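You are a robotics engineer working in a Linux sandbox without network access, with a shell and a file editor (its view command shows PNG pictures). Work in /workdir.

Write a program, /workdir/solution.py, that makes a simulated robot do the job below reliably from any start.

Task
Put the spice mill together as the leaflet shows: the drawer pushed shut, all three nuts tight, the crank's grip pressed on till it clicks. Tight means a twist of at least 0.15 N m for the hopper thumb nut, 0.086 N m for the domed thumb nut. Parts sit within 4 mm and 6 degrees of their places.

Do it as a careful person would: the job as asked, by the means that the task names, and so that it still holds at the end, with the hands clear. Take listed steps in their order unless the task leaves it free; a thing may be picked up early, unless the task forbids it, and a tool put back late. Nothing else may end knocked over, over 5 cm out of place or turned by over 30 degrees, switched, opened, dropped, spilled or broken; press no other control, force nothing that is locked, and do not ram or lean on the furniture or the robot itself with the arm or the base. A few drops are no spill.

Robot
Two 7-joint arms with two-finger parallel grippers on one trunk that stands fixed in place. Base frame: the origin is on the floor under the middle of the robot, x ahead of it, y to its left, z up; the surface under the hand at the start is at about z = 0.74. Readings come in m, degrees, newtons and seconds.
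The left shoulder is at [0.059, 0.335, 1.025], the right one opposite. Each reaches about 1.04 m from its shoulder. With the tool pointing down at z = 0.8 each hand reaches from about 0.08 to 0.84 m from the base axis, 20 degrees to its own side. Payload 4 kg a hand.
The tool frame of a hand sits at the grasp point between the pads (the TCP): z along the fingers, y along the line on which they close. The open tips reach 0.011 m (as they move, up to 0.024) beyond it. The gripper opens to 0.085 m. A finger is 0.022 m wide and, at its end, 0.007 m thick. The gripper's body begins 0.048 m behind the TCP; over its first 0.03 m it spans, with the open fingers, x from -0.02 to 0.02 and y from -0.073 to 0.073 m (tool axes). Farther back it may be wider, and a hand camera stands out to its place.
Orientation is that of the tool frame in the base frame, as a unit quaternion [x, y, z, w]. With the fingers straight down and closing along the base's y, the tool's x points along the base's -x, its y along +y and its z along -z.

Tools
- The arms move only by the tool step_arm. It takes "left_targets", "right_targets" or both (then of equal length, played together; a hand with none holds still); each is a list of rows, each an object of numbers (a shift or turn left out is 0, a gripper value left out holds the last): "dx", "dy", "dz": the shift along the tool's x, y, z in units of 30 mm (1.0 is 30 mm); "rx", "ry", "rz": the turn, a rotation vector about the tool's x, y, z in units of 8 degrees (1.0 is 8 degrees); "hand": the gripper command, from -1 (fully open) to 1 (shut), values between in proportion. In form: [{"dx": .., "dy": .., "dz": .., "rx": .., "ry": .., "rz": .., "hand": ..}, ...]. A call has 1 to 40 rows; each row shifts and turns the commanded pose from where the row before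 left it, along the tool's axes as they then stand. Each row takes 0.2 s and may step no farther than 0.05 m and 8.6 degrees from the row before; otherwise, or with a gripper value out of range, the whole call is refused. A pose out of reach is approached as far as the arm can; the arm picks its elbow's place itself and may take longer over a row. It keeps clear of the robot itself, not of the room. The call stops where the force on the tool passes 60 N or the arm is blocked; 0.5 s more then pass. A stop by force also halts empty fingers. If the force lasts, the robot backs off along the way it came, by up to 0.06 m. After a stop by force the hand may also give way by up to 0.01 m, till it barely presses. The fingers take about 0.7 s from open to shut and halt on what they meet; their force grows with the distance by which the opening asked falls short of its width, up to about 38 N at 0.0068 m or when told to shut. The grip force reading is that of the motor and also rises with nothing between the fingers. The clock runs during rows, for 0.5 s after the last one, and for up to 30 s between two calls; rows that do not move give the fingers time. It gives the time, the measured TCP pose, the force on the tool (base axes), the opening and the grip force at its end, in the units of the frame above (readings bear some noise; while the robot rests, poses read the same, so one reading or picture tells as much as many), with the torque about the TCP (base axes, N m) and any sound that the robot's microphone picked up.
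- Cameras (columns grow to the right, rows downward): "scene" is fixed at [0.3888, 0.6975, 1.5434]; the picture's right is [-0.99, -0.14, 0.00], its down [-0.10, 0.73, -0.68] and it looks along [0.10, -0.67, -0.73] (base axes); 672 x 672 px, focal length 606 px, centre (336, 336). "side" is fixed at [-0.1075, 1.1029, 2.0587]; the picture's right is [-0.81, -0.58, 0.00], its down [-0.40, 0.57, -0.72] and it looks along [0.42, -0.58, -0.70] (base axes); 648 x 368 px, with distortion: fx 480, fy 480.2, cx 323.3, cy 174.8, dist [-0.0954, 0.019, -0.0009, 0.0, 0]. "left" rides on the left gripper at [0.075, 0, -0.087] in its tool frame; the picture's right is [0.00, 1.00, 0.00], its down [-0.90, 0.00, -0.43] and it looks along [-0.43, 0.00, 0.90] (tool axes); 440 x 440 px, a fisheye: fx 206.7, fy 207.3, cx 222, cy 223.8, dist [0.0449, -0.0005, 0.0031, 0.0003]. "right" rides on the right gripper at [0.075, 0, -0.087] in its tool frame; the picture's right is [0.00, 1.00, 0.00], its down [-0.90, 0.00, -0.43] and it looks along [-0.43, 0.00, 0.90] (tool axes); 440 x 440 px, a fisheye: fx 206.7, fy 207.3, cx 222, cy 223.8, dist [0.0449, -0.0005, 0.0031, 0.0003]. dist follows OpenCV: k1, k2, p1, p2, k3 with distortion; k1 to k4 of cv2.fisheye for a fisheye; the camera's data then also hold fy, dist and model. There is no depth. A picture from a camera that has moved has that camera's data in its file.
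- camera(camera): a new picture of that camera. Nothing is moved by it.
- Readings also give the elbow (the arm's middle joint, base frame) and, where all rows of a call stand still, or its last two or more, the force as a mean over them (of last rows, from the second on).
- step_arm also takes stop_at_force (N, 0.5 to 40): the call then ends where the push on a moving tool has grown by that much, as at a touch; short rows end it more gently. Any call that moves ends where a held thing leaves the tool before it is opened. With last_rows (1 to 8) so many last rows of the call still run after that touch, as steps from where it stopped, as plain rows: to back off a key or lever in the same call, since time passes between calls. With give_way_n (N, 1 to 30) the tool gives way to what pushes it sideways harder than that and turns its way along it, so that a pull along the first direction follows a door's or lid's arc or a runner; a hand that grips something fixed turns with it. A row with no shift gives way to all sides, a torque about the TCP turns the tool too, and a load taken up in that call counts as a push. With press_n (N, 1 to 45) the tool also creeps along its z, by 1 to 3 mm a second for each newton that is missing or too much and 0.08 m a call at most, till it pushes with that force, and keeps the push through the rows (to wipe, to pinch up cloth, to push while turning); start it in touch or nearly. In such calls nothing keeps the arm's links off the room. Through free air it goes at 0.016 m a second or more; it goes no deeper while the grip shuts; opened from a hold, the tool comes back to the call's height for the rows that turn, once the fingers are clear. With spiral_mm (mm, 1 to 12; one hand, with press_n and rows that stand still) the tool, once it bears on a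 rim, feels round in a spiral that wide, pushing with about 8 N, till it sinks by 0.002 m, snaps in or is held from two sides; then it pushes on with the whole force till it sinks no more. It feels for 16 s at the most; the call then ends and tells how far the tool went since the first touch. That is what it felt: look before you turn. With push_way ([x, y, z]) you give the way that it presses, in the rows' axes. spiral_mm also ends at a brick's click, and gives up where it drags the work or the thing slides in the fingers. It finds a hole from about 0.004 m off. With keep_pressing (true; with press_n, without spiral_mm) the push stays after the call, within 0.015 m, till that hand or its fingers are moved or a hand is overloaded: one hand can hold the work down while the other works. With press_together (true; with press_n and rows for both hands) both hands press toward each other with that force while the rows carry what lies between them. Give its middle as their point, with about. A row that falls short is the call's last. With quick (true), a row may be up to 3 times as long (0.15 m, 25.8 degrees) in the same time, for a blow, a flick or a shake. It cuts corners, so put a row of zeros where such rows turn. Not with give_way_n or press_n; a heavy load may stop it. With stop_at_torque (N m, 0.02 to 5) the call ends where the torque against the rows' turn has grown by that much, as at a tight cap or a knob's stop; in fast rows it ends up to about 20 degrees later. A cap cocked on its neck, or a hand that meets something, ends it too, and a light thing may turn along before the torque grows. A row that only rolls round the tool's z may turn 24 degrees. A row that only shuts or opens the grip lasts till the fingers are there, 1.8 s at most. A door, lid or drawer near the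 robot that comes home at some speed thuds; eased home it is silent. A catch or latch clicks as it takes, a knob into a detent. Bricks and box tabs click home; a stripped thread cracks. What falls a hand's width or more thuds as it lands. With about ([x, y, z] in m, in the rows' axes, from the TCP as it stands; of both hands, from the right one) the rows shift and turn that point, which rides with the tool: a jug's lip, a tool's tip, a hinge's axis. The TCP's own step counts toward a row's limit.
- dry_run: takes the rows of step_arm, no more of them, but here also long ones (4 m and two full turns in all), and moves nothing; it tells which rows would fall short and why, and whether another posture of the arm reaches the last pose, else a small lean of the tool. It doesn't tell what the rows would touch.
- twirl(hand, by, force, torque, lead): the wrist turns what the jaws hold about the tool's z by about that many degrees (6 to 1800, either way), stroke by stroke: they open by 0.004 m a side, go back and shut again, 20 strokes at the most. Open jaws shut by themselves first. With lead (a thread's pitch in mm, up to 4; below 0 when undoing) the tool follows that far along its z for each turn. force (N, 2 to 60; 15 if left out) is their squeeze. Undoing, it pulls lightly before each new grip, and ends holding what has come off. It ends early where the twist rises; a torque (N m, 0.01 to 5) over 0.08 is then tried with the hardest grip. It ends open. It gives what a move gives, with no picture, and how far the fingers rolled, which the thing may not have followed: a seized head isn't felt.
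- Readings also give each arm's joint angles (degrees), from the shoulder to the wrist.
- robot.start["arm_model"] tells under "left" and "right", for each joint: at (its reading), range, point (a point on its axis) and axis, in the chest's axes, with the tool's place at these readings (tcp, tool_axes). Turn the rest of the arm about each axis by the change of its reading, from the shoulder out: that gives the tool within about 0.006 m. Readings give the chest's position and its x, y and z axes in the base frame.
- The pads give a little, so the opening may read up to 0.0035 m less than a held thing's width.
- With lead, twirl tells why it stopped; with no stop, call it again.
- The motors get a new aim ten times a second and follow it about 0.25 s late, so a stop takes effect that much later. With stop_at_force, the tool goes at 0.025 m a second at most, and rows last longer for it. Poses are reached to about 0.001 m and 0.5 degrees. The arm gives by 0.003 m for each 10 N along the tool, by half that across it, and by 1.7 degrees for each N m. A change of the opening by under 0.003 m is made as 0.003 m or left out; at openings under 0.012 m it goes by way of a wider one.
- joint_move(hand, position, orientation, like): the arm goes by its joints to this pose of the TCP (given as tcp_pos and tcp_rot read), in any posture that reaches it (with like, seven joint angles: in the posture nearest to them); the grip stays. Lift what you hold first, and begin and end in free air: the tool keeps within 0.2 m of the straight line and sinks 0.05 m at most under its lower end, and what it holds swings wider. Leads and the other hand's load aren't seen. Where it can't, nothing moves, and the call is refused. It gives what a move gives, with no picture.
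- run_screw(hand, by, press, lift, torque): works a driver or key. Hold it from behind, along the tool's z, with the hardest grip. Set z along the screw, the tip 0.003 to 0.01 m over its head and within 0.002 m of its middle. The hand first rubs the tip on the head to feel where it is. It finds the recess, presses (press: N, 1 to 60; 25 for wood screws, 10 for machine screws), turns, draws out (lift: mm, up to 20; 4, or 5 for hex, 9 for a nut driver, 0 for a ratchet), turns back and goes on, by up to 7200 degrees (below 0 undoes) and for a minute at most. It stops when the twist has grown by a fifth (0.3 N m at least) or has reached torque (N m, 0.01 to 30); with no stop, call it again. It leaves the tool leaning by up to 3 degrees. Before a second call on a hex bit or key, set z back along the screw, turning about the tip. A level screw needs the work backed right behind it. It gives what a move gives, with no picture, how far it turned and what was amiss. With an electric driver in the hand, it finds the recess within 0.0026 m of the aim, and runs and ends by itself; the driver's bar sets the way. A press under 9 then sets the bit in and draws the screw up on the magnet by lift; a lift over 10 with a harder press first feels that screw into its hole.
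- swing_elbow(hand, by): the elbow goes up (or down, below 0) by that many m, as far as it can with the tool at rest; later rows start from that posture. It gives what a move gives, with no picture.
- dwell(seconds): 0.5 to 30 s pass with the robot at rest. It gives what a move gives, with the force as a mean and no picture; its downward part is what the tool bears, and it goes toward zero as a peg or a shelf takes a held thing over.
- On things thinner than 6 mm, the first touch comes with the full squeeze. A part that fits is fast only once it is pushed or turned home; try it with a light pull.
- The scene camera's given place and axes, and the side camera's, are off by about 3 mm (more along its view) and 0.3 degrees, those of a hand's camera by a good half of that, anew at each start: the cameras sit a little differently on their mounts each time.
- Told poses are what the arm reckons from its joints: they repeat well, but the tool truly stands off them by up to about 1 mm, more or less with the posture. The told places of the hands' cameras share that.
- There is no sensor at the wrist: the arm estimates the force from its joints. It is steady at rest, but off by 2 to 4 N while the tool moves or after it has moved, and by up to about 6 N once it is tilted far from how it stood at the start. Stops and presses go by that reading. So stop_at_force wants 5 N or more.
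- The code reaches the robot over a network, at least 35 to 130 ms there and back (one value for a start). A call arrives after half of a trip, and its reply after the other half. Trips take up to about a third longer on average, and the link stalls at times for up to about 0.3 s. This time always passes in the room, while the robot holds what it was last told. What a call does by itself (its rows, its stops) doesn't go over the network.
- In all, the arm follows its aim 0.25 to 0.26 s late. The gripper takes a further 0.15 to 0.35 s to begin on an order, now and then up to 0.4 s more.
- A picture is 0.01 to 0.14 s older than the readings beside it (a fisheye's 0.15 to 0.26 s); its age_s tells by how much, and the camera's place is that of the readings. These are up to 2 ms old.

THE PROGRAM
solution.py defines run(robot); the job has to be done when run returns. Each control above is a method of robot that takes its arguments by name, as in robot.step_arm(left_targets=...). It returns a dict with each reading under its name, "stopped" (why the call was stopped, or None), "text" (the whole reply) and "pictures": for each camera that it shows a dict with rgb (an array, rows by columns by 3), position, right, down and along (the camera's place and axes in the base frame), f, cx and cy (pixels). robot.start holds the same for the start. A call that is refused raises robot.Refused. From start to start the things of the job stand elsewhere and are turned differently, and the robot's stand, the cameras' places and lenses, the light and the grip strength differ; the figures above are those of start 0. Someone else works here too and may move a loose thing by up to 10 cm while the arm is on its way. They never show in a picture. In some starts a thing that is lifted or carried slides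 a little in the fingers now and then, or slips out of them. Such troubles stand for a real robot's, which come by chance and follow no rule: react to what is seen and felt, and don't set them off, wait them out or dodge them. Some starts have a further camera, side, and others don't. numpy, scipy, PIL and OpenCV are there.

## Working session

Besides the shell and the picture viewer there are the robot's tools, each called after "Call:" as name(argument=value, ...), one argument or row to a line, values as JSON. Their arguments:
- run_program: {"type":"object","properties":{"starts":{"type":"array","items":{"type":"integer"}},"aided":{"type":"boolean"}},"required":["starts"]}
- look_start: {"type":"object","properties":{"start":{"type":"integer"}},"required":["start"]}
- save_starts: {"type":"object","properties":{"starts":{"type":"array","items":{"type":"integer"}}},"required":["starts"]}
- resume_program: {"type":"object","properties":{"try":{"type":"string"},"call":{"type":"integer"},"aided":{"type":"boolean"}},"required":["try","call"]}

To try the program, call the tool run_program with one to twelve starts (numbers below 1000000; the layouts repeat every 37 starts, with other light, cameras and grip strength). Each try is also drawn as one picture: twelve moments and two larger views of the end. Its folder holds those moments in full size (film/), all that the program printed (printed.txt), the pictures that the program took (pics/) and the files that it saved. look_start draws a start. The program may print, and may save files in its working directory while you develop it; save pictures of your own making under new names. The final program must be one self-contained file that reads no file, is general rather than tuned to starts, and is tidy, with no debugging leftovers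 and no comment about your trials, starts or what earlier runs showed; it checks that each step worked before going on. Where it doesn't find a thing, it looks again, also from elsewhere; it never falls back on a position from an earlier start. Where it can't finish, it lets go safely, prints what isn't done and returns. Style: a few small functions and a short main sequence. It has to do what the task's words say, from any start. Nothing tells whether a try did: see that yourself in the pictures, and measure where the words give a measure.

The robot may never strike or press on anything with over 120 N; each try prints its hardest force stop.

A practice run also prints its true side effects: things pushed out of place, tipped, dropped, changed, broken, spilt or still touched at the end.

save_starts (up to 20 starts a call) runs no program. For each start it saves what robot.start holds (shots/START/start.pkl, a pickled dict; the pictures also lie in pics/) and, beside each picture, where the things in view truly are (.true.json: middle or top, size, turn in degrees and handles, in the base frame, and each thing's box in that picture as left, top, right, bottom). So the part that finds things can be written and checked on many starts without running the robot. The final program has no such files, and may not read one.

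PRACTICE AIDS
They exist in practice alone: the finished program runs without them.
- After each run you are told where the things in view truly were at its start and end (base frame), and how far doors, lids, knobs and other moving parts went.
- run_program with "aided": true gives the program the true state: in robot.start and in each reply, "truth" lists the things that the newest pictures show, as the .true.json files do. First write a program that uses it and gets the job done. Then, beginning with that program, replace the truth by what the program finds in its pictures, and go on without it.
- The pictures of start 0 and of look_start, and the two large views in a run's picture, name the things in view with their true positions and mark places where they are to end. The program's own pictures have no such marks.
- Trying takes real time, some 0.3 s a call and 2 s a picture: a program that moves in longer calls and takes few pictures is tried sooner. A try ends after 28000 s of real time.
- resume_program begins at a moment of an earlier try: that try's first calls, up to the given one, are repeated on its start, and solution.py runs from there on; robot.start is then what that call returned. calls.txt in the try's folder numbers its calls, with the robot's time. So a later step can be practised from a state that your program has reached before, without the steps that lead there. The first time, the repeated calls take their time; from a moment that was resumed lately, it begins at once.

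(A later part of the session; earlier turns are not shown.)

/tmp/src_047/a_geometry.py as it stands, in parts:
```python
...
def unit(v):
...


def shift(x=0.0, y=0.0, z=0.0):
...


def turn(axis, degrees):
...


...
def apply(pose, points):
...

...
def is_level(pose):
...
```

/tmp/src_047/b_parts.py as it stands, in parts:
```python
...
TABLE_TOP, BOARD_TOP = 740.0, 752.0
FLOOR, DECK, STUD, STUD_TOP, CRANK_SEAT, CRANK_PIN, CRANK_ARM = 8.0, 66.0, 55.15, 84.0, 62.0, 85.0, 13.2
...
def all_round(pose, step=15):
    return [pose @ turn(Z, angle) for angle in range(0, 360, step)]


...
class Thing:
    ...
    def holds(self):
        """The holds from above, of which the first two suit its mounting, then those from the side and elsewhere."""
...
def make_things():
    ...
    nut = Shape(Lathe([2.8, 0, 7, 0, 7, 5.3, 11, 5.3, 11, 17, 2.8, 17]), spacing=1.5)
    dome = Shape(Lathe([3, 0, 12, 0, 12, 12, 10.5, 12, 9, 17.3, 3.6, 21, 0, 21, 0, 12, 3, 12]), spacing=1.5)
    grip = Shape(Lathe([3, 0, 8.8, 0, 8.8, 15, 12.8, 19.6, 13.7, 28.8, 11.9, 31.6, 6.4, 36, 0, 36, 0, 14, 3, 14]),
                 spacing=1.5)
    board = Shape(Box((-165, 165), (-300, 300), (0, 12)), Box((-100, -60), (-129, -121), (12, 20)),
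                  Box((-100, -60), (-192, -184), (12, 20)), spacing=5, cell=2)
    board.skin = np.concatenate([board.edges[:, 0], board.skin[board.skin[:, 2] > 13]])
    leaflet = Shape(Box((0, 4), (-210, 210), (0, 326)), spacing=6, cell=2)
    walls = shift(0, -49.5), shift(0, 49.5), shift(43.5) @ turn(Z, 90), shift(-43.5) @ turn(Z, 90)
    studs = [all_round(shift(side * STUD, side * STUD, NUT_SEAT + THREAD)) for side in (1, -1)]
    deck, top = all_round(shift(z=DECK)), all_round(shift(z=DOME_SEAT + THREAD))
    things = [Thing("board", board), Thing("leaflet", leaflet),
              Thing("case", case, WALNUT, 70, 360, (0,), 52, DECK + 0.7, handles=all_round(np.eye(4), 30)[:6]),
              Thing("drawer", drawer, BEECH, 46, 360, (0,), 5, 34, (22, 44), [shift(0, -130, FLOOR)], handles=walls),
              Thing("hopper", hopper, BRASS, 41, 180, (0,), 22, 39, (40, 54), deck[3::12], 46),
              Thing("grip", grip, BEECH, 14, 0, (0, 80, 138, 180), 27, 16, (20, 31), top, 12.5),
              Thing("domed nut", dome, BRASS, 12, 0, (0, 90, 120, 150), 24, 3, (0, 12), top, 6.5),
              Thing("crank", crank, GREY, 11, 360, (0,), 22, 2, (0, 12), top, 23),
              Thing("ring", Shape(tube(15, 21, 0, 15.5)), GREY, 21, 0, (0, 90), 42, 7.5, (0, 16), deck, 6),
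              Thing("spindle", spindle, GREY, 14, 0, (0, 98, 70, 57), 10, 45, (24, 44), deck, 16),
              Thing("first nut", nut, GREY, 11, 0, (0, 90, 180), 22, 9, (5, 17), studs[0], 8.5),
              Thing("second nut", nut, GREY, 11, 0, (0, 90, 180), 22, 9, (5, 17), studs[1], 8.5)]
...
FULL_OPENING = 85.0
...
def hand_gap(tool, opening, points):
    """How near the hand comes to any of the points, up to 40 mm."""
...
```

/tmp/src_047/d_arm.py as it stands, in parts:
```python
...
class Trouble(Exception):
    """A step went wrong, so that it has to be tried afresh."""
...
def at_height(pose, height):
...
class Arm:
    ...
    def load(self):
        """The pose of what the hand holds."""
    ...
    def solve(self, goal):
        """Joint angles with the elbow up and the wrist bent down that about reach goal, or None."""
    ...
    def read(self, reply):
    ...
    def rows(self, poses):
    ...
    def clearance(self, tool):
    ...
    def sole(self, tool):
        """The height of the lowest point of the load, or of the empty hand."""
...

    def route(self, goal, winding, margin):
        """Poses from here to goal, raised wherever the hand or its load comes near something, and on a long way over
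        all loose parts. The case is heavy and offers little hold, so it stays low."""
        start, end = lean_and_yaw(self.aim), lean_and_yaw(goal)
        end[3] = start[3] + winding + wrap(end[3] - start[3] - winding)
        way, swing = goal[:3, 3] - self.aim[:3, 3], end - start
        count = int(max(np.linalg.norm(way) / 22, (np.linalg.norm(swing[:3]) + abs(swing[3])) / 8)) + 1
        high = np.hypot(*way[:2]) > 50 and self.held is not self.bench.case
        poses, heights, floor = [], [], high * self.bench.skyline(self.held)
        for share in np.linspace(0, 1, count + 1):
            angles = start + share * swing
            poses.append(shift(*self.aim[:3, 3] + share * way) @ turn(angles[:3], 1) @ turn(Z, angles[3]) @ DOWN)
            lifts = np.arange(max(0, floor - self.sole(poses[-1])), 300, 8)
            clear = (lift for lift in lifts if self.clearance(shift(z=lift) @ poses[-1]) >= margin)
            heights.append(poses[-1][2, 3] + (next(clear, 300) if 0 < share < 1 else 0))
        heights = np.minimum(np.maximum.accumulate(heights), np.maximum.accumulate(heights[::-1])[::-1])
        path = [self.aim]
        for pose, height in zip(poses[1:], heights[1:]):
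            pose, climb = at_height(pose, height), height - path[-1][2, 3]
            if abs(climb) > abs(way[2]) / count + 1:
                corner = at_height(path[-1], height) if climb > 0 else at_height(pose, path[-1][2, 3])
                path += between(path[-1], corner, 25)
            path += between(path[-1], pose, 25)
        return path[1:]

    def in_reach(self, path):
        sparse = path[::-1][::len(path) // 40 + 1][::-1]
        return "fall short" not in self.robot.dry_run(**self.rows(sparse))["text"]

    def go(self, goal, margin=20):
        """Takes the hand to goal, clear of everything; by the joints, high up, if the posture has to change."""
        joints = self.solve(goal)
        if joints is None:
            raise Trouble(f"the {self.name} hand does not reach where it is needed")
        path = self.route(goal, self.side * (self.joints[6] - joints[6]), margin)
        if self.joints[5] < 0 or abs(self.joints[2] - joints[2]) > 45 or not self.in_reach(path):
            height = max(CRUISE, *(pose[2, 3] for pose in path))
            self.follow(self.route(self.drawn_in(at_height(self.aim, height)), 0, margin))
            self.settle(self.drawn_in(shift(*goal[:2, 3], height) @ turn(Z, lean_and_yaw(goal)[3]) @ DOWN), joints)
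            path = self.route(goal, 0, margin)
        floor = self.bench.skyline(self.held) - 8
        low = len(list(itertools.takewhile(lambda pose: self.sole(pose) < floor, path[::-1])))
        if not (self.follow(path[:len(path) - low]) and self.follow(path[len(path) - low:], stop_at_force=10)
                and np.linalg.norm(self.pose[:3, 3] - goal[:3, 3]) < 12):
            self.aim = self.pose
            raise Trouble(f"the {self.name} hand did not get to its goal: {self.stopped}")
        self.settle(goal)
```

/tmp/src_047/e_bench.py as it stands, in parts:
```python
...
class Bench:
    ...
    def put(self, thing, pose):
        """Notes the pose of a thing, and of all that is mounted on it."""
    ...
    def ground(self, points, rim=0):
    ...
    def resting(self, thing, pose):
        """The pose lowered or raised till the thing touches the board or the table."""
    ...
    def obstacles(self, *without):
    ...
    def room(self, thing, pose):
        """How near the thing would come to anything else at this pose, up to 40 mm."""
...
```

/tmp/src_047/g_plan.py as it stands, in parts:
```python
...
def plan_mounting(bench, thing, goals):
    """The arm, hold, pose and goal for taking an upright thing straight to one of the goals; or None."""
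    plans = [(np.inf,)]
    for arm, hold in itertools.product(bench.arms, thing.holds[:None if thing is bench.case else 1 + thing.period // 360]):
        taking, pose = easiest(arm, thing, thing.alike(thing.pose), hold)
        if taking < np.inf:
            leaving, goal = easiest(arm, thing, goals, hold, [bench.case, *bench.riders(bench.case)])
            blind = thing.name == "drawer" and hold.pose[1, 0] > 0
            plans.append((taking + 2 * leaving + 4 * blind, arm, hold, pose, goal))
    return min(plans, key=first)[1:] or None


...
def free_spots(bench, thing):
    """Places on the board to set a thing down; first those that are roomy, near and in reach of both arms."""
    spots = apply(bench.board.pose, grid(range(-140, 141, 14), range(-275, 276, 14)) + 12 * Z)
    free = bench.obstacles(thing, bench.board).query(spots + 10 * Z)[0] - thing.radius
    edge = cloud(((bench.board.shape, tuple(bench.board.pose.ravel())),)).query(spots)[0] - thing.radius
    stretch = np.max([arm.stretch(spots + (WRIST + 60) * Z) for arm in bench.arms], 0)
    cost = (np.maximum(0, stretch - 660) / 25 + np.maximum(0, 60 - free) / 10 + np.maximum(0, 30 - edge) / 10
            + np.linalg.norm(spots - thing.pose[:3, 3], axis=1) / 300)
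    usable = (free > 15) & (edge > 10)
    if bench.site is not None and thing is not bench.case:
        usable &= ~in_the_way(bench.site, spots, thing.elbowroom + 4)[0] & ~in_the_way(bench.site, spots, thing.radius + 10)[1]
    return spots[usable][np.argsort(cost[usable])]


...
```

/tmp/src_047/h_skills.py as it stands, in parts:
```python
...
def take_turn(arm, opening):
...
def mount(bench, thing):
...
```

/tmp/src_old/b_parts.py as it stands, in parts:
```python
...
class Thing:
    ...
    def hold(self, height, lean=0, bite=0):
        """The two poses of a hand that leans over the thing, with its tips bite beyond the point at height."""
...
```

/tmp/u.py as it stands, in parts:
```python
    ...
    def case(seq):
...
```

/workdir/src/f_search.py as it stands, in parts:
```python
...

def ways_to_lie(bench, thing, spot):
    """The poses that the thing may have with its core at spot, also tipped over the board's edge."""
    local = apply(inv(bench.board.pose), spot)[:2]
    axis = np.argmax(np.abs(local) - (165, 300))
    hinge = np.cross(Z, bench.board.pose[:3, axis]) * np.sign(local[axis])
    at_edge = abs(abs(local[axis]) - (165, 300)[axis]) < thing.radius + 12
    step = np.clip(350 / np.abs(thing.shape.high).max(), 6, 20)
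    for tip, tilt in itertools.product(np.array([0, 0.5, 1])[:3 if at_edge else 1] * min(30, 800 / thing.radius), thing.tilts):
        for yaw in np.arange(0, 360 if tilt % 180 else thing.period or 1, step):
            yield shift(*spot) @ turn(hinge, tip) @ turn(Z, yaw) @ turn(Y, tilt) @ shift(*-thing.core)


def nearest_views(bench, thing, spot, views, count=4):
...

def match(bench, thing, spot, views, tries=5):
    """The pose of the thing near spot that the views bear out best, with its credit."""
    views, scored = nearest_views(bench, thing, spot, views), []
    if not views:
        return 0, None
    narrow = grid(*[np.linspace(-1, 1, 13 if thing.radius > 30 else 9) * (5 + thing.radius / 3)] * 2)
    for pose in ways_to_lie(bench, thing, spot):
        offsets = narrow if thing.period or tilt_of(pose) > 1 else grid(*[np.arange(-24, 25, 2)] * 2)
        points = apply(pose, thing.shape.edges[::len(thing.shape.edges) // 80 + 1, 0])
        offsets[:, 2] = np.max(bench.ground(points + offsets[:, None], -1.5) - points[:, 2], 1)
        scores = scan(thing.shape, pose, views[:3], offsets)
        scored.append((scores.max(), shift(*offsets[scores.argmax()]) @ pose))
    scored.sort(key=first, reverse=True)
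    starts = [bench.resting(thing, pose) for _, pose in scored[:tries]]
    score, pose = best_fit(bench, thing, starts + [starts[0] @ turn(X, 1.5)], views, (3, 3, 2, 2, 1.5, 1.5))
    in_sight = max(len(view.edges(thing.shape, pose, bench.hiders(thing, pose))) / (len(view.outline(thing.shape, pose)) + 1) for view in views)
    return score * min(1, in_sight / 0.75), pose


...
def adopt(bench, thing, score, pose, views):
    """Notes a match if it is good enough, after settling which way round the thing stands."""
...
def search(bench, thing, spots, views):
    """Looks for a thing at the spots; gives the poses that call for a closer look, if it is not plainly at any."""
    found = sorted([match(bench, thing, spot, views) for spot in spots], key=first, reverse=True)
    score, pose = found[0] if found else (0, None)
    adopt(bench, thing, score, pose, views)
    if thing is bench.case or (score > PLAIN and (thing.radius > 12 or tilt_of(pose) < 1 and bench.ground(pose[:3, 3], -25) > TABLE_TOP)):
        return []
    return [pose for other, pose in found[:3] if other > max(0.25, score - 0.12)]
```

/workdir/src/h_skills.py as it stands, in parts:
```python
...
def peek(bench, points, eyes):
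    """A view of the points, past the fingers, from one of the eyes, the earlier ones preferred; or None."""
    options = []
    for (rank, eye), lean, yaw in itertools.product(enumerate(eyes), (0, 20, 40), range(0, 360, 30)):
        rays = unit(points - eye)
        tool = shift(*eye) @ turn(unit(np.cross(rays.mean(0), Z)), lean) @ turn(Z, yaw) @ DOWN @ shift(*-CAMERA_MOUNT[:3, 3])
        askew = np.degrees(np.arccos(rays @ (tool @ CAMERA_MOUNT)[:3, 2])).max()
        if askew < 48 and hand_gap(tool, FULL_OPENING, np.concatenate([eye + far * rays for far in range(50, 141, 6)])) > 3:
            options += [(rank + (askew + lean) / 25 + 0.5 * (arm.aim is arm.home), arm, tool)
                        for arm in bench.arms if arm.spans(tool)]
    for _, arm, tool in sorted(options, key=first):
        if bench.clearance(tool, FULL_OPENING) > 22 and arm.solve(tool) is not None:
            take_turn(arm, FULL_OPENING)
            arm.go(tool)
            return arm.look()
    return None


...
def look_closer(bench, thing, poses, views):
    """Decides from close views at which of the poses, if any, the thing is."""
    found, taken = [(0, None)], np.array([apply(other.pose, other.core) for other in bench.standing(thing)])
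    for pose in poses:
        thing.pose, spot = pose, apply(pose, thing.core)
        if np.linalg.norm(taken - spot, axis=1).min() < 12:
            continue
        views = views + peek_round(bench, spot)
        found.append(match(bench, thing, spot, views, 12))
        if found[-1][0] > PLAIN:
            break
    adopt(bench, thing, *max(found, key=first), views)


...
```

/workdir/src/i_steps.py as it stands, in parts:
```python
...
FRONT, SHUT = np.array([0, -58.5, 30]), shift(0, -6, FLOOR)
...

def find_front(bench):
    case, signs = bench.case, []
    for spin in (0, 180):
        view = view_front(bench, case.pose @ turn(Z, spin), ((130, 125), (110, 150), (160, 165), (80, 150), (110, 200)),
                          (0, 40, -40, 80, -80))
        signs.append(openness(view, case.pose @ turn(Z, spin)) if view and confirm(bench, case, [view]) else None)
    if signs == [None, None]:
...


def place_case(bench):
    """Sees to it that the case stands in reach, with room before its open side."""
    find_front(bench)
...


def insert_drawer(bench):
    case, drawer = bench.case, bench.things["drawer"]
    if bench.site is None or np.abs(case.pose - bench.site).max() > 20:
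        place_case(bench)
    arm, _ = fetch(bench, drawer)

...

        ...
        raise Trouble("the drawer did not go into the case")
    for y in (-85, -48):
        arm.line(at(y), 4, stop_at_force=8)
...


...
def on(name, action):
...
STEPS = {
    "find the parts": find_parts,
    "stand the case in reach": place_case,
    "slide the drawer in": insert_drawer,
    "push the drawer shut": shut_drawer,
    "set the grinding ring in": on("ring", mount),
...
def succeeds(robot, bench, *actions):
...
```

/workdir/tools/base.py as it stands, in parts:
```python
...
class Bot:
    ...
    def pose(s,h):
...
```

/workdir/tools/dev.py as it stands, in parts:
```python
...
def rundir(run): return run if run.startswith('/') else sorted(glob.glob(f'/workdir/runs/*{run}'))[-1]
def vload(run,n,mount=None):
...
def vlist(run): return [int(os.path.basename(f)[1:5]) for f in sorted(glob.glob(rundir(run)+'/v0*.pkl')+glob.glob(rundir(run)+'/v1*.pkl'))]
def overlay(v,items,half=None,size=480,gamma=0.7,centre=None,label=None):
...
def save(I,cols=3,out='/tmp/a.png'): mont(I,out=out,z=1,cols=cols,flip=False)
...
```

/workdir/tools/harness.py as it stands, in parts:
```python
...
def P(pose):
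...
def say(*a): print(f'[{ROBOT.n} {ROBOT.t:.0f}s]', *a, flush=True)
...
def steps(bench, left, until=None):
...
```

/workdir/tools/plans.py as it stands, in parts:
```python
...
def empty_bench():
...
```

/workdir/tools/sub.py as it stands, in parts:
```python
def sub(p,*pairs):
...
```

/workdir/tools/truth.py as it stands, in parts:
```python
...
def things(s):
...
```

```bash
cd /workdir && grep -B3 REFUSED runs/047_start129/calllog.txt | cut -c1-250 | head -12; awk '/^\[170 |^\[169 /,/^\[432 /' runs/047_start129/log.txt | grep -E "search|closer|FAILED|sheet" | cut -c1-220 | head -30; grep -l REFUSED runs/0[34]*/calllog.txt; cat tools/detect.py | head -50
```

```text
231 364.9 step_arm {'left_targets': 1} p=[ 330.   420.  1040.4] w=85.2 G=0.1 F=[0.1, -0.5, 1.1] T=[-0.01, 0.12, -0.04] j=[-27  -2  -8 110   0  72  79]  
232 dry "left hand would fall short: row 17, 18, 19, 20 (row 17: the arm would meet the robot's body; short by 0.018 m and 1.0 degrees; no clear posture reaches the last pose from here)"
233 365.8 step_arm {'left_targets': 1} p=[ 330.   419.8 1033.9] w=85.2 G=0.0 F=[0.0, -1.0, 2.0] T=[0.11, 0.05, 0.28] j=[-27  -2  -8 110   0  71  79]  
234 joint_move REFUSED it found no way there; nothing moved
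--
319 505.7 step_arm {'left_targets': 1} p=[ 329.6  419.9 1039.6] w=85.2 G=0.0 F=[-1.1, -1.2, 0.5] T=[0.08, -0.08, 0.03] j=[-34  -2 -15 110   0  72  79]  
320 dry 'left hand would fall short: row 32, 33, 34, 35, 36, 37, 38 (row 32: the arm would meet the other arm; short by 0.015 m and 1.0 degrees; no clear posture reaches the last pose from here)'
321 506.6 step_arm {'left_targets': 1} p=[ 329.7  419.9 1034.5] w=85.2 G=0.0 F=[-1.6, 0.0, 1.2] T=[-0.08, -0.2, 0.07] j=[-34  -2 -15 110   0  71  79]  
322 joint_move REFUSED it found no way there; nothing moved
--
498 781.4 step_arm {'left_targets': 1} p=[ 329.5  420.3 1040.3] w=85.2 G=0.2 F=[-1.9, 1.6, 1.4] T=[-0.32, -0.14, 0.12] j=[-29  -2 -10 110   0  72  79]  
499 dry "left hand would fall short: row 17, 18, 19, 20 (row 17: the arm would meet the robot's body; short by 0.018 m and 1.0 degrees; no clear posture reaches the last pose from here)"
[209 312s] sheet board [446.6 -42.6 740. ] yaw -6.0 tilt 0.0 0.53
[209 312s] confirm ring 0.04 moved [0. 0. 0.] 0.0  FAILED
[209 312s] search drawer None 0.45  [array([452.7, 159.4, 752. ])]
[209 312s] search ring None 0.35  [array([ 172.2, -440.7,  761.2]), array([ 218.7, -437.2,  761. ]), array([231.1, -24.9, 760.9])]
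[226 351s] closer drawer None 0.35 
[234 366s] TROUBLE it found no way there; nothing moved ['survey', 'look_closer', 'peek_round', 'peek', 'go', 'settle', '_answer']
[274 407s] sheet board [445.5 -43.5 740. ] yaw -5.7 tilt 0.0 0.52
[274 407s] confirm ring 0.31 moved [0. 0. 0.] 0.0  FAILED
[274 407s] search drawer None 0.42  [array([452.8, 159.2, 752. ])]
[274 407s] search ring None 0.37  [array([ 354.1, -220.2,  781.2]), array([ 216.3, -419.2,  761.1]), array([221.7,  43.8, 761. ])]
[291 444s] closer drawer None 0.35 
[322 507s] TROUBLE it found no way there; nothing moved ['survey', 'look_closer', 'peek_round', 'peek', 'go', 'settle', '_answer']
[362 547s] sheet board [445.6 -41.7 740. ] yaw -5.8 tilt 0.0 0.55
[362 547s] confirm ring 0.22 moved [0. 0. 0.] 0.0  FAILED
[362 547s] search drawer None 0.38  [array([453.2, 159.7, 752. ])]
[362 547s] search ring None 0.37  [array([ 220.4, -129.2,  761. ]), array([ 371.7, -225.3,  781.2]), array([222.5,  57.1, 761. ])]
[379 586s] closer drawer None 0.36 
[432 675s] closer ring None 0.35 
runs/030_start35/calllog.txt
runs/030_start72/calllog.txt
runs/038_start107/calllog.txt
runs/047_start129/calllog.txt
# runs the survey's search on the saved surveys and compares it with the truth
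import sys; sys.path.insert(0,'/workdir/tools')
from sv import *
from plans import empty_bench
def prepared(s):
    B=empty_bench(); V=survey_views(s); TR=struth(s); seed(B,TR); true={k:t.pose for k,t in B.things.items()}
    for t in [B.case]+B.parts: t.pose=None
    for h in ('left','right'):
        W=[v for v in V if v.d['hand']==h]; c=colour_cast(B,W)
        for v in W: v.tint-=c
    return B,V[2:],TR,true
def judge(t,pose,TR):
    c=apply(pose,t.shape.middle); x=min([x for x in TR if x['name']==NAMES[t.name]],key=lambda x:np.linalg.norm(np.array(x['centre'])*1000-c)); e=c-np.array(x['centre'])*1000
    bad=np.linalg.norm(e)>4 or abs(tilt_of(pose)-x['tilt'])>7 or t.period and abs(wrap(heading(pose[:3,0])-x['yaw'],180 if t.name=='case' else t.period))>4
    return bad,f"err {e.round(0)} tilt {tilt_of(pose):.0f}/{x['tilt']}"
import dev
M=[]; _m=dev.match
def _match(B,t,spot,V): r=_m(B,t,spot,V); M.append((*r,spot)); return r
dev.match=_match
if __name__=='__main__':
  for s in eval(sys.argv[1]):
    B,V,TR,true=prepared(s); t0=time.process_time(); out=[]; rec=[]
    for t in [B.case]+B.parts:
        spots=likely_spots(B,t,V); M.clear(); doubts=search(B,t,spots,V)
        rec.append((t.name,{k:x.pose for k,x in B.things.items()},[(sc,p,judge(t,p,TR),sp) for sc,p,sp in M if p is not None]))
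        if t.name=='drawer' and t.pose is not None: out.append('(%.2f %.2f)'%(knob_sign(B,t,t.pose,V),knob_sign(B,t,t.pose@turn(Z,180),V)))
        if t.pose is not None:
            bad,msg=judge(t,t.pose,TR); cr=credit(B,t,t.pose,nearest_views(B,t,t.pose[:3,3],V)); out.append('%.2f'%cr+'?'*len(doubts))
            if bad: print(s,t.name,'WRONG',msg,'%.2f'%cr,flush=True)
        else:
            c=[np.array(x['centre'])*1000 for x in TR if x['name']==NAMES[t.name]]
            d=lambda S:[int(min(np.linalg.norm((p-q)[:2]) for q in c)) for p in S]; out.append('----')
            print(s,t.name,'MISSED tilt',t.truth['tilt'],'spots',d(spots),'doubts',d([p[:3,3] for p in doubts]),flush=True)
    pickle.dump(rec,open(f'/tmp/rec{s}.pkl','wb'))
    print(s,'credits',*out,'%.0fs'%(time.process_time()-t0),flush=True)
```

```bash
cd /workdir && cat > tools/replay.py <<'E'
# a bench and views as they were in a logged run
import sys; sys.path.insert(0,'/workdir/tools')
from plans import *
def replay(run,a,b):
    ck=sorted(glob.glob(rundir(run)+'/ck_*.pkl')); cks=[pickle.load(open(c,'rb')) for c in ck]
    d=([c for c in cks if c['n']<=a] or cks[:1])[-1]; B=empty_bench(); B.site=d['site']
    for k,v in d['things'].items(): vars(B.things[k]).update(v)
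    V=[]
    for n in vlist(run):
        if a<=n<=b:
            v=vload(run,n); v.n=n; v.tint-=d['arms'][v.d['hand']]['cast']; V.append(v)
    for k,p in V[-1].d['poses'].items(): B.things[k].pose=p
    return B,V
E
cat > /tmp/d6.py <<'E'
import sys; sys.path.insert(0,'/workdir/tools')
from replay import *
B,V=replay('047_start129',170,226); t=B.things['drawer']; print([v.n for v in V])
spot=apply(t.pose,t.core); t0=time.process_time()
s,p=match(B,t,spot,V,12); print(s,P(p),time.process_time()-t0)
W=nearest_views(B,t,spot,V)
save([overlay(v,[(t.shape,p)],label=v.n) for v in W],cols=4)
E
OMP_NUM_THREADS=1 python3 /tmp/d6.py
```

```text
[176, 180, 184, 188, 197, 201, 205, 209, 214, 220, 226]
0.35208757759353226 [452.52 159.49 752.  ] yaw 124.9 tilt 0.0 2.476074796
```

View /tmp/a.png

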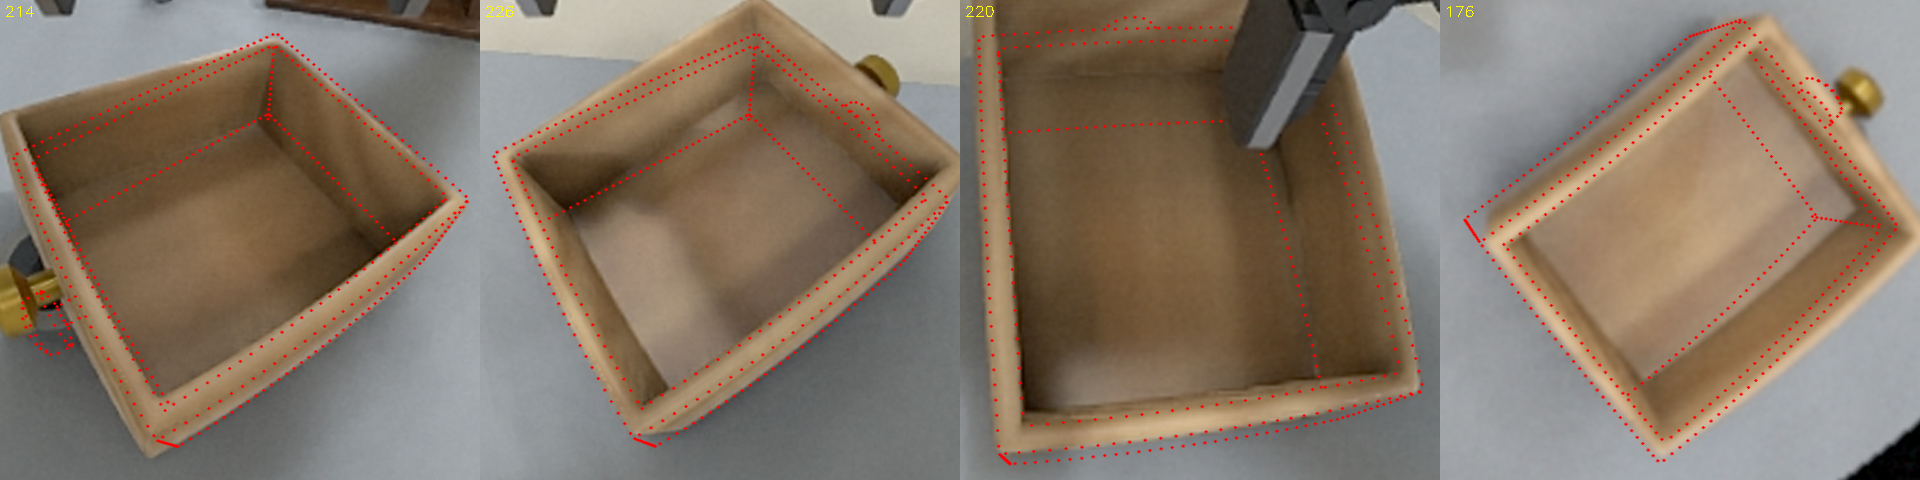

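```bash
cd /workdir && PYTHONPATH=tools python3 - <<'E'
from sub import sub
sub('src/f_search.py',
('''def ways_to_lie(bench, thing, spot):
    """The poses that the thing may have with its core at spot, also tipped over the board's edge."""
''','''def ways_to_lie(bench, thing, spot, propped):
    """The poses that the thing may have with its core at spot, also tipped over the board's edge or propped on a part."""
'''),
('''    step = np.clip(350 / np.abs(thing.shape.high).max(), 6, 20)
    for tip, tilt in itertools.product(np.array([0, 0.5, 1])[:3 if at_edge else 1] * min(30, 800 / thing.radius), thing.tilts):
        for yaw in np.arange(0, 360 if tilt % 180 else thing.period or 1, step):
            yield shift(*spot) @ turn(hinge, tip) @ turn(Z, yaw) @ turn(Y, tilt) @ shift(*-thing.core)
''','''    tips = [turn(hinge, share * min(30, 800 / thing.radius)) for share in (0, 0.5, 1)[:3 if at_edge else 1]]
    tips += [turn(side[:3, 0], angle) for angle in (9, 18, 27) for side in all_round(np.eye(4), 360 / (4 + angle // 3)) if propped]
    step = np.clip(350 / np.abs(thing.shape.high).max(), 6, 20)
    for tip, tilt in itertools.product(tips, thing.tilts):
        for yaw in np.arange(0, 360 if tilt % 180 else thing.period or 1, step):
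            yield shift(*spot) @ tip @ turn(Z, yaw) @ turn(Y, tilt) @ shift(*-thing.core)
'''),
('''def match(bench, thing, spot, views, tries=5):''','''def match(bench, thing, spot, views, tries=5, propped=False):'''),
('''ways_to_lie(bench, thing, spot):
        offsets''','''ways_to_lie(bench, thing, spot, propped):
        offsets'''))
sub('src/b_parts.py',('''for angle in range(0, 360, step)]''','''for angle in np.arange(0, 360, step)]'''))
E
cat > /tmp/d6.py <<'E'
import sys; sys.path.insert(0,'/workdir/tools')
from replay import *
I=[]
for a,b in ((170,226),(235,291)):
  B,V=replay('047_start129',a,b); t=B.things['drawer']
  spot=apply(t.pose,t.core); t0=time.process_time()
  s,p=match(B,t,spot,V,12,True); print(s,P(p),time.process_time()-t0); adopt(B,t,s,p,V); p=t.pose; print(P(p))
  W=nearest_views(B,t,spot,V); I+=[overlay(v,[(t.shape,p)],label=v.n) for v in W]
save(I,cols=4)
E
OMP_NUM_THREADS=1 python3 /tmp/d6.py
```

```text
0.5937015600773231 [459.14 164.29 761.43] yaw 124.8 tilt 10.9 to -143 19.110644523999998
[459.14 164.29 761.43] yaw 124.8 tilt 10.9 to -143
0.5965785330670752 [458.93 164.28 761.47] yaw 124.8 tilt 11.0 to -144 19.403894202
[458.93 164.28 761.47] yaw 124.8 tilt 11.0 to -144
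```

View /tmp/a.png

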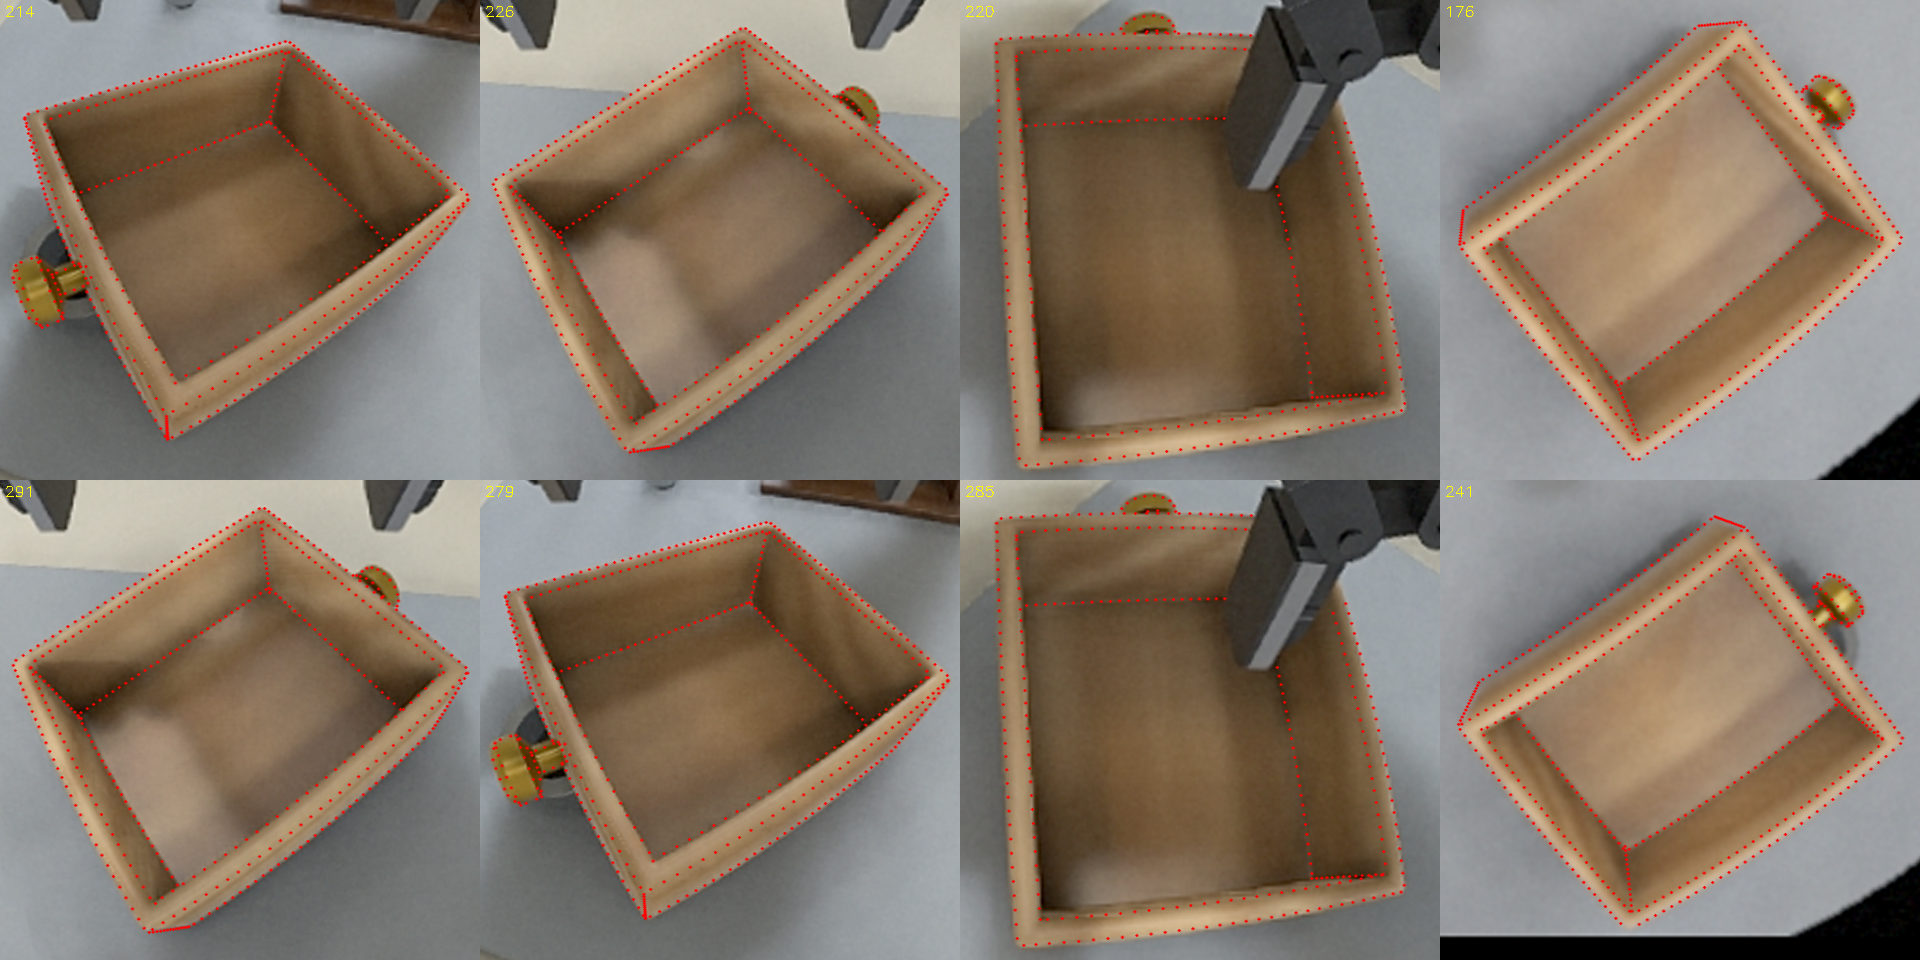

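```bash
cd /workdir && PYTHONPATH=tools python3 - <<'E'
from sub import sub
sub('src/b_parts.py',
('walls = shift(0, -49.5), shift(0, 49.5)','walls = shift(24, -49.5), shift(0, 49.5)'),
('5, 34, (22, 44)','5, 23, (22, 44)'))
sub('src/d_arm.py',
('''    def route(self, goal, winding, margin):
        """Poses from here to goal, raised wherever the hand or its load comes near something, and on a long way over
        all loose parts. The case is heavy and offers little hold, so it stays low."""
''','''    def route(self, goal, margin, winding=0, bow=0):
        """Poses from here to goal in a bow, raised wherever the hand or its load comes near something, and on a long way
        over all loose parts. The case is heavy and offers little hold, so it stays low."""
'''),
('''        count = int(max(np.linalg.norm(way) / 22, (''','''        count = int(max(np.linalg.norm([*way, np.pi * bow]) / 22, ('''),
('''            angles = start + share * swing
            poses.append(shift(*self.aim[:3, 3] + share * way) @ turn''','''            angles, along = start + share * swing, share * way + bow * np.sin(np.pi * share) * unit(np.cross(Z, way))
            poses.append(shift(*self.aim[:3, 3] + along) @ turn'''),
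('''    def in_reach(self, path):''','''    def hazard(self, path):
        """How long the load is in the air; worse where it is over other things or near the board's edge."""
        loads = [self.bench.resting(self.held, pose @ self.in_hand) for pose in path]
        crowded = sum(self.bench.room(self.held, shift(z=z) @ load) < 20 for load in loads for z in (0, 50))
        off_board = sum(self.bench.ground(load[:3, 3], -25) < BOARD_TOP for load in loads)
        return len(path) + 3 * crowded + 3 * off_board + 100 * sum(self.solve(pose) is None for pose in path)

    def in_reach(self, path):'''),
('''        path = self.route(goal, self.side * (self.joints[6] - joints[6]), margin)
''','''        route = functools.partial(self.route, goal, margin, self.side * (self.joints[6] - joints[6]))
        path = min(map(route, (0, 45, -45, 90, -90, 140, -140)), key=self.hazard) if self.held else route()
'''),
('''at_height(self.aim, height)), 0, margin))''','''at_height(self.aim, height)), margin))'''),
('''            path = self.route(goal, 0, margin)''','''            path = self.route(goal, margin)'''))
sub('src/g_plan.py',
('''    free = bench.obstacles(thing, bench.board).query(spots + 10 * Z)[0] - thing.radius
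''','''    propped = thing.period and not is_level(thing.pose)  # then another part may lie hidden under it
    free = bench.obstacles(bench.board, None if propped else thing).query(spots + 10 * Z)[0] - thing.radius
'''),
('''            blind = thing.name == "drawer" and hold.pose[1, 0] > 0
            plans.append((taking + 2 * leaving + 4 * blind, arm''','''            plans.append((taking + 2 * leaving, arm'''))
sub('src/f_search.py',
('''if other > max(0.25, score - 0.12)]''','''if other > max(0.25 if thing.radius < 30 else 0, score - 0.12)]'''))
sub('src/h_skills.py',
('''    for _, arm, tool in sorted(options, key=first):
        if bench.clearance(tool, FULL_OPENING) > 22 and arm.solve(tool) is not None:
            take_turn(arm, FULL_OPENING)
''','''    free = ((arm, tool) for _, arm, tool in sorted(options, key=first)
            if bench.clearance(tool, FULL_OPENING) > 22 and arm.solve(tool) is not None)
    for arm, tool in itertools.islice(free, 4):
        with contextlib.suppress(arm.robot.Refused):
            take_turn(arm, FULL_OPENING)
'''),
('''match(bench, thing, spot, views, 12))''','''match(bench, thing, spot, views, 12, propped=thing.period > 0))'''))
sub('src/i_steps.py',
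('''    find_front(bench)
    for _ in range(10):''','''    if bench.site is None or np.linalg.norm(apply(bench.case.pose - bench.site, FRONT)) > 20:
        find_front(bench)
    for _ in range(10):'''),
('''    if bench.site is None or np.abs(case.pose - bench.site).max() > 20:
        place_case(bench)
''','''    place_case(bench)
'''),
('for y in (-85, -48):','for y in (-85, -52):'))
E
cat tools/plans.py; cat exp/full.py; python3 - <<'E'
import sys; sys.path.insert(0,'/workdir/tools')
from dev import *
t=make_things()['drawer']
for h in t.holds[:24:1][:8]: print(h.pose[:3,3],h.pose[1,0],round(hand_gap(h.pose,19,t.shape.skin),1))
print([round(hand_gap(h.pose,19,t.shape.skin),1) for h in t.holds], len(t.holds))
E
```

```text
import sys; sys.path.insert(0,'/workdir/tools')
from dev import *
def empty_bench():
    st={'chest position':[0,0,1.025],'stopped':None}
    for h in ('left','right'): st.update({h+'_tcp_pos':[.4,0,1.1],h+'_tcp_rot':[0,1,0,0],h+'_grip_width':.085,h+'_joint angles':[0]*7})
    class R: start=st
    return Bench(R)
def bench_of(n):
    d=pickle.load(open(f'/workdir/layouts/{n}.pkl','rb')); B=empty_bench()
    for k,p in d['poses'].items(): B.things[k].pose=p
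    for t in [B.case]+B.parts:
        if tilt_of(t.pose)<(2 if t.period else 6): t.pose=B.resting(t,upright(t.pose))
    return B
def move(B,t0):
    c=time.process_time()
    for t in with_neighbours(B,t0):
        plan=plan_move(B,t)
        if plan: break
    else: raise Trouble('no way '+t0.name)
    a,h,p,g=plan; B.put(t,g)
    print(f'  move {t.name} {a.name[0]} tilt {tilt_of(p):.0f}->{tilt_of(g):.0f} lean {180-tilt_of(p@h.pose):.0f}/{180-tilt_of(g@h.pose):.0f} w{h.width:.0f} l{h.length:.0f} to {g[:2,3].round()} {time.process_time()-c:.0f}s',flush=True)
def fetch_(B,t):
    for k in range(5):
        plan=tilt_of(t.pose)<2.5 and plan_mounting(B,t,[B.case.pose@s for s in t.seats])
        if plan: t.seat=inv(B.case.pose)@plan[3]; t.pose=plan[3]; return
        move(B,t)
    raise Trouble('loop '+t.name)
class Stop(Exception): pass
def front(B,out):
    def go(self,tool): raise Stop(self.name[0],tool)
    Arm.go=go; view_front.__globals__['take_turn']=lambda *a: None
    try: drawer_out(B)
    except Stop as e: eye=e.args[0],(apply(inv(B.case.pose)@e.args[1],CAMERA_MOUNT[:3,3])-FRONT).round()
    except Trouble: eye='NO VIEW'
    a,h=plan_push(B,out); print('  front',out,*eye,'push',a and (a.name[0],round(180-tilt_of(h))) or 'NO PUSH')
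def whole(B):
    T=B.things
    for _ in range(10):
        c=time.process_time(); B.site,bl=plan_site(B)
        if bl: move(B,bl[0])
        elif B.site is B.case.pose: break
        else: print('  carry case to',P(B.site),'l%d'%plan_mounting(B,B.case,[B.site])[1].length,'%.0fs'%(time.process_time()-c)); B.put(B.case,B.site)
    else: raise Trouble('site loop')
    fetch_(B,T['drawer']); T['drawer'].seat=shift(y=-42)@SHUT; B.put(B.case,B.case.pose); front(B,42); T['drawer'].seat=SHUT; B.put(B.case,B.case.pose); front(B,0); B.put(B.case,B.case.pose); B.site=None
    for k in ('ring','spindle','hopper','first nut','second nut'): fetch_(B,T[k])
    c,seat=plan_crank(B); print('  crank yaw',round(heading(seat[:3,0])),'base',round(heading((B.case.pose@seat)[:3,0])),round(c,2))
    T['crank'].seats=[seat]; T['grip'].seats=all_round(seat@shift(85,0,7))
    for k in ('crank','domed nut','grip'): fetch_(B,T[k])
    front(B,10)
if __name__=='__main__':
  for n in eval(sys.argv[1]):
    if not os.path.exists(f'/workdir/layouts/{n}.pkl'): continue
    B=bench_of(n); t0=time.process_time(); print('layout',n,'case',P(B.case.pose),flush=True)
    try: whole(B)
    except Trouble as e: print('  TROUBLE',e)
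    print('  %.0fs'%(time.process_time()-t0),flush=True)
def main(bench, left):
    steps(bench, left); any(succeeds(ROBOT, bench, let_go, stand_clear) for _ in range(3)); say('LEFT', left)
[ 24.   -49.5   47.09] 0.0 4.5
[ 24.   -49.5   47.09] -1.2246467991473532e-16 4.5
[-0.   49.5  47.09] 0.0 7.0
[ 0.   49.5  47.09] -1.2246467991473532e-16 7.0
[43.5  -0.   47.09] -1.0 7.0
[43.5   0.   47.09] 1.0 7.0
[-43.5   -0.    47.09] -1.0 7.0
[-43.5    0.    47.09] 1.0 7.0
[np.float64(4.5), np.float64(4.5), np.float64(7.0), np.float64(7.0), np.float64(7.0), np.float64(7.0), np.float64(7.0), np.float64(7.0), np.float64(3.7), np.float64(3.7), np.float64(7.0), np.float64(7.0), np.float64(7.0), np.float64(7.0), np.float64(7.0), np.float64(7.0), np.float64(1.7), np.float64(1.7), np.float64(7.0), np.float64(7.0), np.float64(7.0), np.float64(7.0), np.float64(7.0), np.float64(7.0), np.float64(2.7), np.float64(4.0), np.float64(4.0), np.float64(1.3), np.float64(2.0), np.float64(2.0), np.float64(2.7), np.float64(4.0), np.float64(4.0), np.float64(1.3), np.float64(2.0), np.float64(2.0), np.float64(7.0), np.float64(7.0), np.float64(7.0), np.float64(7.0), np.float64(7.0), np.float64(7.0), np.float64(7.0), np.float64(7.0), np.float64(7.0), np.float64(7.0), np.float64(7.0), np.float64(7.0), np.float64(1.3), np.float64(7.0), np.float64(7.0), np.float64(7.0), np.float64(1.3), np.float64(7.0), np.float64(7.0), np.float64(7.0), np.float64(1.3), np.float64(7.0), np.float64(7.0), np.float64(7.0), np.float64(1.3), np.float64(7.0), np.float64(7.0), np.float64(7.0), np.float64(5.2), np.float64(7.0), np.float64(7.0), np.float64(7.0), np.float64(4.3), np.float64(7.0), np.float64(7.0), np.float64(7.0), np.float64(5.2), np.float64(7.0), np.float64(7.0), np.float64(7.0), np.float64(4.3), np.float64(7.0), np.float64(7.0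), np.float64(7.0), np.float64(4.2), np.float64(7.0), np.float64(7.0), np.float64(7.0), np.float64(4.2), np.float64(7.0), np.float64(7.0), np.float64(7.0), np.float64(4.2), np.float64(7.0), np.float64(7.0), np.float64(7.0), np.float64(4.2), np.float64(7.0), np.float64(7.0), np.float64(7.0), np.float64(2.9), np.float64(7.0), np.float64(7.0), np.float64(7.0), np.float64(2.9), np.float64(7.0), np.float64(7.0), np.float64(7.0), np.float64(2.9), np.float64(7.0), np.float64(7.0), np.float64(7.0), np.float64(2.9), np.float64(7.0), np.float64(7.0), np.float64(7.0), np.float64(2.7), np.float64(4.0), np.float64(4.0), np.float64(1.3), np.float64(2.0), np.float64(2.0), np.float64(2.7), np.float64(4.0), np.float64(4.0), np.float64(1.3), np.float64(2.0), np.float64(2.0), np.float64(6.6), np.float64(7.0), np.float64(7.0), np.float64(6.6), np.float64(6.8), np.float64(6.8), np.float64(6.6), np.float64(7.0), np.float64(7.0), np.float64(6.6), np.float64(6.8), np.float64(6.8), np.float64(7.0), np.float64(7.0), np.float64(7.0), np.float64(7.0), np.float64(7.0), np.float64(7.0), np.float64(7.0), np.float64(7.0), np.float64(7.0), np.float64(7.0), np.float64(7.0), np.float64(7.0), np.float64(2.7), np.float64(7.0), np.float64(7.0), np.float64(7.0), np.float64(2.7), np.float64(7.0), np.float64(7.0), np.float64(7.0), np.float64(2.7), np.float64(7.0), np.float64(7.0), np.float64(7.0), np.float64(2.7), np.float64(7.0), np.float64(7.0), np.float64(7.0), np.float64(6.0), np.float64(7.0), np.float64(7.0), np.float64(7.0), np.float64(6.0), np.float64(7.0), np.float64(7.0), np.float64(7.0), np.float64(6.0), np.float64(7.0), np.float64(7.0), np.float64(7.0), np.float64(6.0), np.float64(7.0), np.float64(7.0), np.float64(7.0), np.float64(6.4), np.float64(7.0), np.float64(7.0), np.float64(7.0), np.float64(5.7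), np.float64(7.0), np.float64(7.0), np.float64(7.0), np.float64(6.4), np.float64(7.0), np.float64(7.0), np.float64(7.0), np.float64(5.7), np.float64(7.0), np.float64(7.0), np.float64(7.0), np.float64(5.6), np.float64(7.0), np.float64(7.0), np.float64(7.0), np.float64(5.6), np.float64(7.0), np.float64(7.0), np.float64(7.0), np.float64(5.6), np.float64(7.0), np.float64(7.0), np.float64(7.0), np.float64(5.6), np.float64(7.0), np.float64(7.0), np.float64(7.0), np.float64(3.8), np.float64(6.6), np.float64(7.0), np.float64(7.0), np.float64(3.8), np.float64(6.6), np.float64(6.8), np.float64(6.8), np.float64(3.8), np.float64(6.6), np.float64(7.0), np.float64(7.0), np.float64(3.8), np.float64(6.6), np.float64(6.8), np.float64(6.8), np.float64(7.0), np.float64(7.0), np.float64(7.0), np.float64(7.0), np.float64(7.0), np.float64(7.0), np.float64(7.0), np.float64(7.0), np.float64(7.0), np.float64(7.0), np.float64(7.0), np.float64(7.0), np.float64(1.3), np.float64(7.0), np.float64(7.0), np.float64(7.0), np.float64(1.3), np.float64(7.0), np.float64(7.0), np.float64(7.0), np.float64(1.3), np.float64(7.0), np.float64(7.0), np.float64(7.0), np.float64(1.3), np.float64(7.0), np.float64(7.0), np.float64(7.0), np.float64(4.2), np.float64(7.0), np.float64(7.0), np.float64(7.0), np.float64(4.2), np.float64(7.0), np.float64(7.0), np.float64(7.0), np.float64(4.2), np.float64(7.0), np.float64(7.0), np.float64(7.0), np.float64(4.2), np.float64(7.0), np.float64(7.0), np.float64(7.0), np.float64(6.0), np.float64(7.0), np.float64(7.0), np.float64(7.0), np.float64(6.0), np.float64(7.0), np.float64(7.0), np.float64(7.0), np.float64(6.0), np.float64(7.0), np.float64(7.0), np.float64(7.0), np.float64(6.0), np.float64(7.0), np.float64(7.0), np.float64(7.0), np.float64(6.8), np.float64(7.0), np.float64(7.0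), np.float64(7.0), np.float64(6.4), np.float64(7.0), np.float64(7.0), np.float64(7.0), np.float64(6.8), np.float64(7.0), np.float64(7.0), np.float64(7.0), np.float64(6.4), np.float64(7.0), np.float64(7.0), np.float64(7.0), np.float64(7.0), np.float64(7.0), np.float64(7.0), np.float64(7.0), np.float64(6.4), np.float64(7.0), np.float64(7.0), np.float64(7.0), np.float64(7.0), np.float64(7.0), np.float64(7.0), np.float64(7.0), np.float64(6.4), np.float64(7.0), np.float64(7.0), np.float64(7.0), np.float64(7.0), np.float64(7.0), np.float64(7.0), np.float64(7.0), np.float64(7.0), np.float64(7.0), np.float64(7.0), np.float64(7.0), np.float64(7.0), np.float64(7.0), np.float64(7.0), np.float64(7.0), np.float64(7.0), np.float64(7.0), np.float64(7.0), np.float64(7.0)] 336
```

```bash
cd /workdir && cat > exp/drops.py <<'E'
# practice only: lets parts go at a random point of a carry, to see how the recovery copes
DONE = set(); _follow = Arm.follow
def follow(self, poses, **o):
    t = self.held
    if t and not o and len(poses) > 6 and sys._getframe(1).f_code.co_name == 'go' and t.name not in DONE and t.name != 'case':
        DONE.add(t.name)
        if RNG.random() < (0.9 if t.period else 0.55):
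            k = int(RNG.integers(0, min(len(poses), 38) - 4)); rows = self.rows(poses[:k + 4])
            rows[self.name + '_targets'][k]['hand'] = float(1 - 2 * (self.hold.width + 8) / 85)
            self.read(self.robot.step_arm(**rows)); self.aim = self.pose
            say('DROP', t.name, k, 'of', len(poses), 'sole %.0f' % self.sole(self.pose), 'mill %.0f' % np.hypot(*(self.load - self.bench.case.pose)[:2, 3]), self.load[:3, 3])
            self.held = None; self.bench.put(t, None); raise Trouble(f'the {t.name} slipped (test)')
    return _follow(self, poses, **o)
Arm.follow = follow
def carry_out(robot, bench, step):
    return succeeds(robot, bench, step) or any(succeeds(robot, bench, let_go, survey, step) for _ in range(4))
def grip_only(bench):
    crank, grip = bench.things["crank"], bench.things["grip"]
    grip.seats = all_round(crank.seat @ shift(CRANK_PIN, 0, 7)); mount(bench, grip)
def main(bench, left):
    global RNG
    RNG = np.random.default_rng(int(abs(ROBOT.start['left_tcp_pos'][0] * 1e4 + ROBOT.start['right_tcp_pos'][1] * 1e6)))
    STEPS.update({"tighten the first hopper nut": on("first nut", mount), "tighten the second hopper nut": on("second nut", mount),
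                  "tighten the domed nut": on("domed nut", mount), "press the grip on": grip_only, "see that the drawer is still shut": stand_clear})
    while not steps(bench, left):
        name = left.pop(0); say('SKIP', name)
        if 'nut' not in name and 'grip' not in name and 'drawer' not in name: break
        for t in bench.parts:
            if t.seat is None and t.name.split()[0] in name: bench.parts.remove(t)
    any(succeeds(ROBOT, bench, let_go, stand_clear) for _ in range(3)); say('LEFT', left)
E
./b drops; (OMP_NUM_THREADS=1 python3 tools/plans.py "range(0,37,2)" > /tmp/p0.out 2>&1 &) ; OMP_NUM_THREADS=1 timeout 560 python3 tools/plans.py "range(1,37,2)" > /tmp/p1.out 2>&1; grep -c layout /tmp/p0.out /tmp/p1.out; grep -B3 -E "TROUBLE|NO |Error" /tmp/p0.out /tmp/p1.out | cut -c1-160 | head -30
```

```text
2045 lines
/tmp/p0.out:1
/tmp/p1.out:1
/tmp/p1.out-  File "/workdir/src/h_skills.py", line 65, in peek
/tmp/p1.out-    with contextlib.suppress(arm.robot.Refused):
/tmp/p1.out-                             ^^^^^^^^^^^^^^^^^
/tmp/p1.out:AttributeError: type object 'R' has no attribute 'Refused'
```

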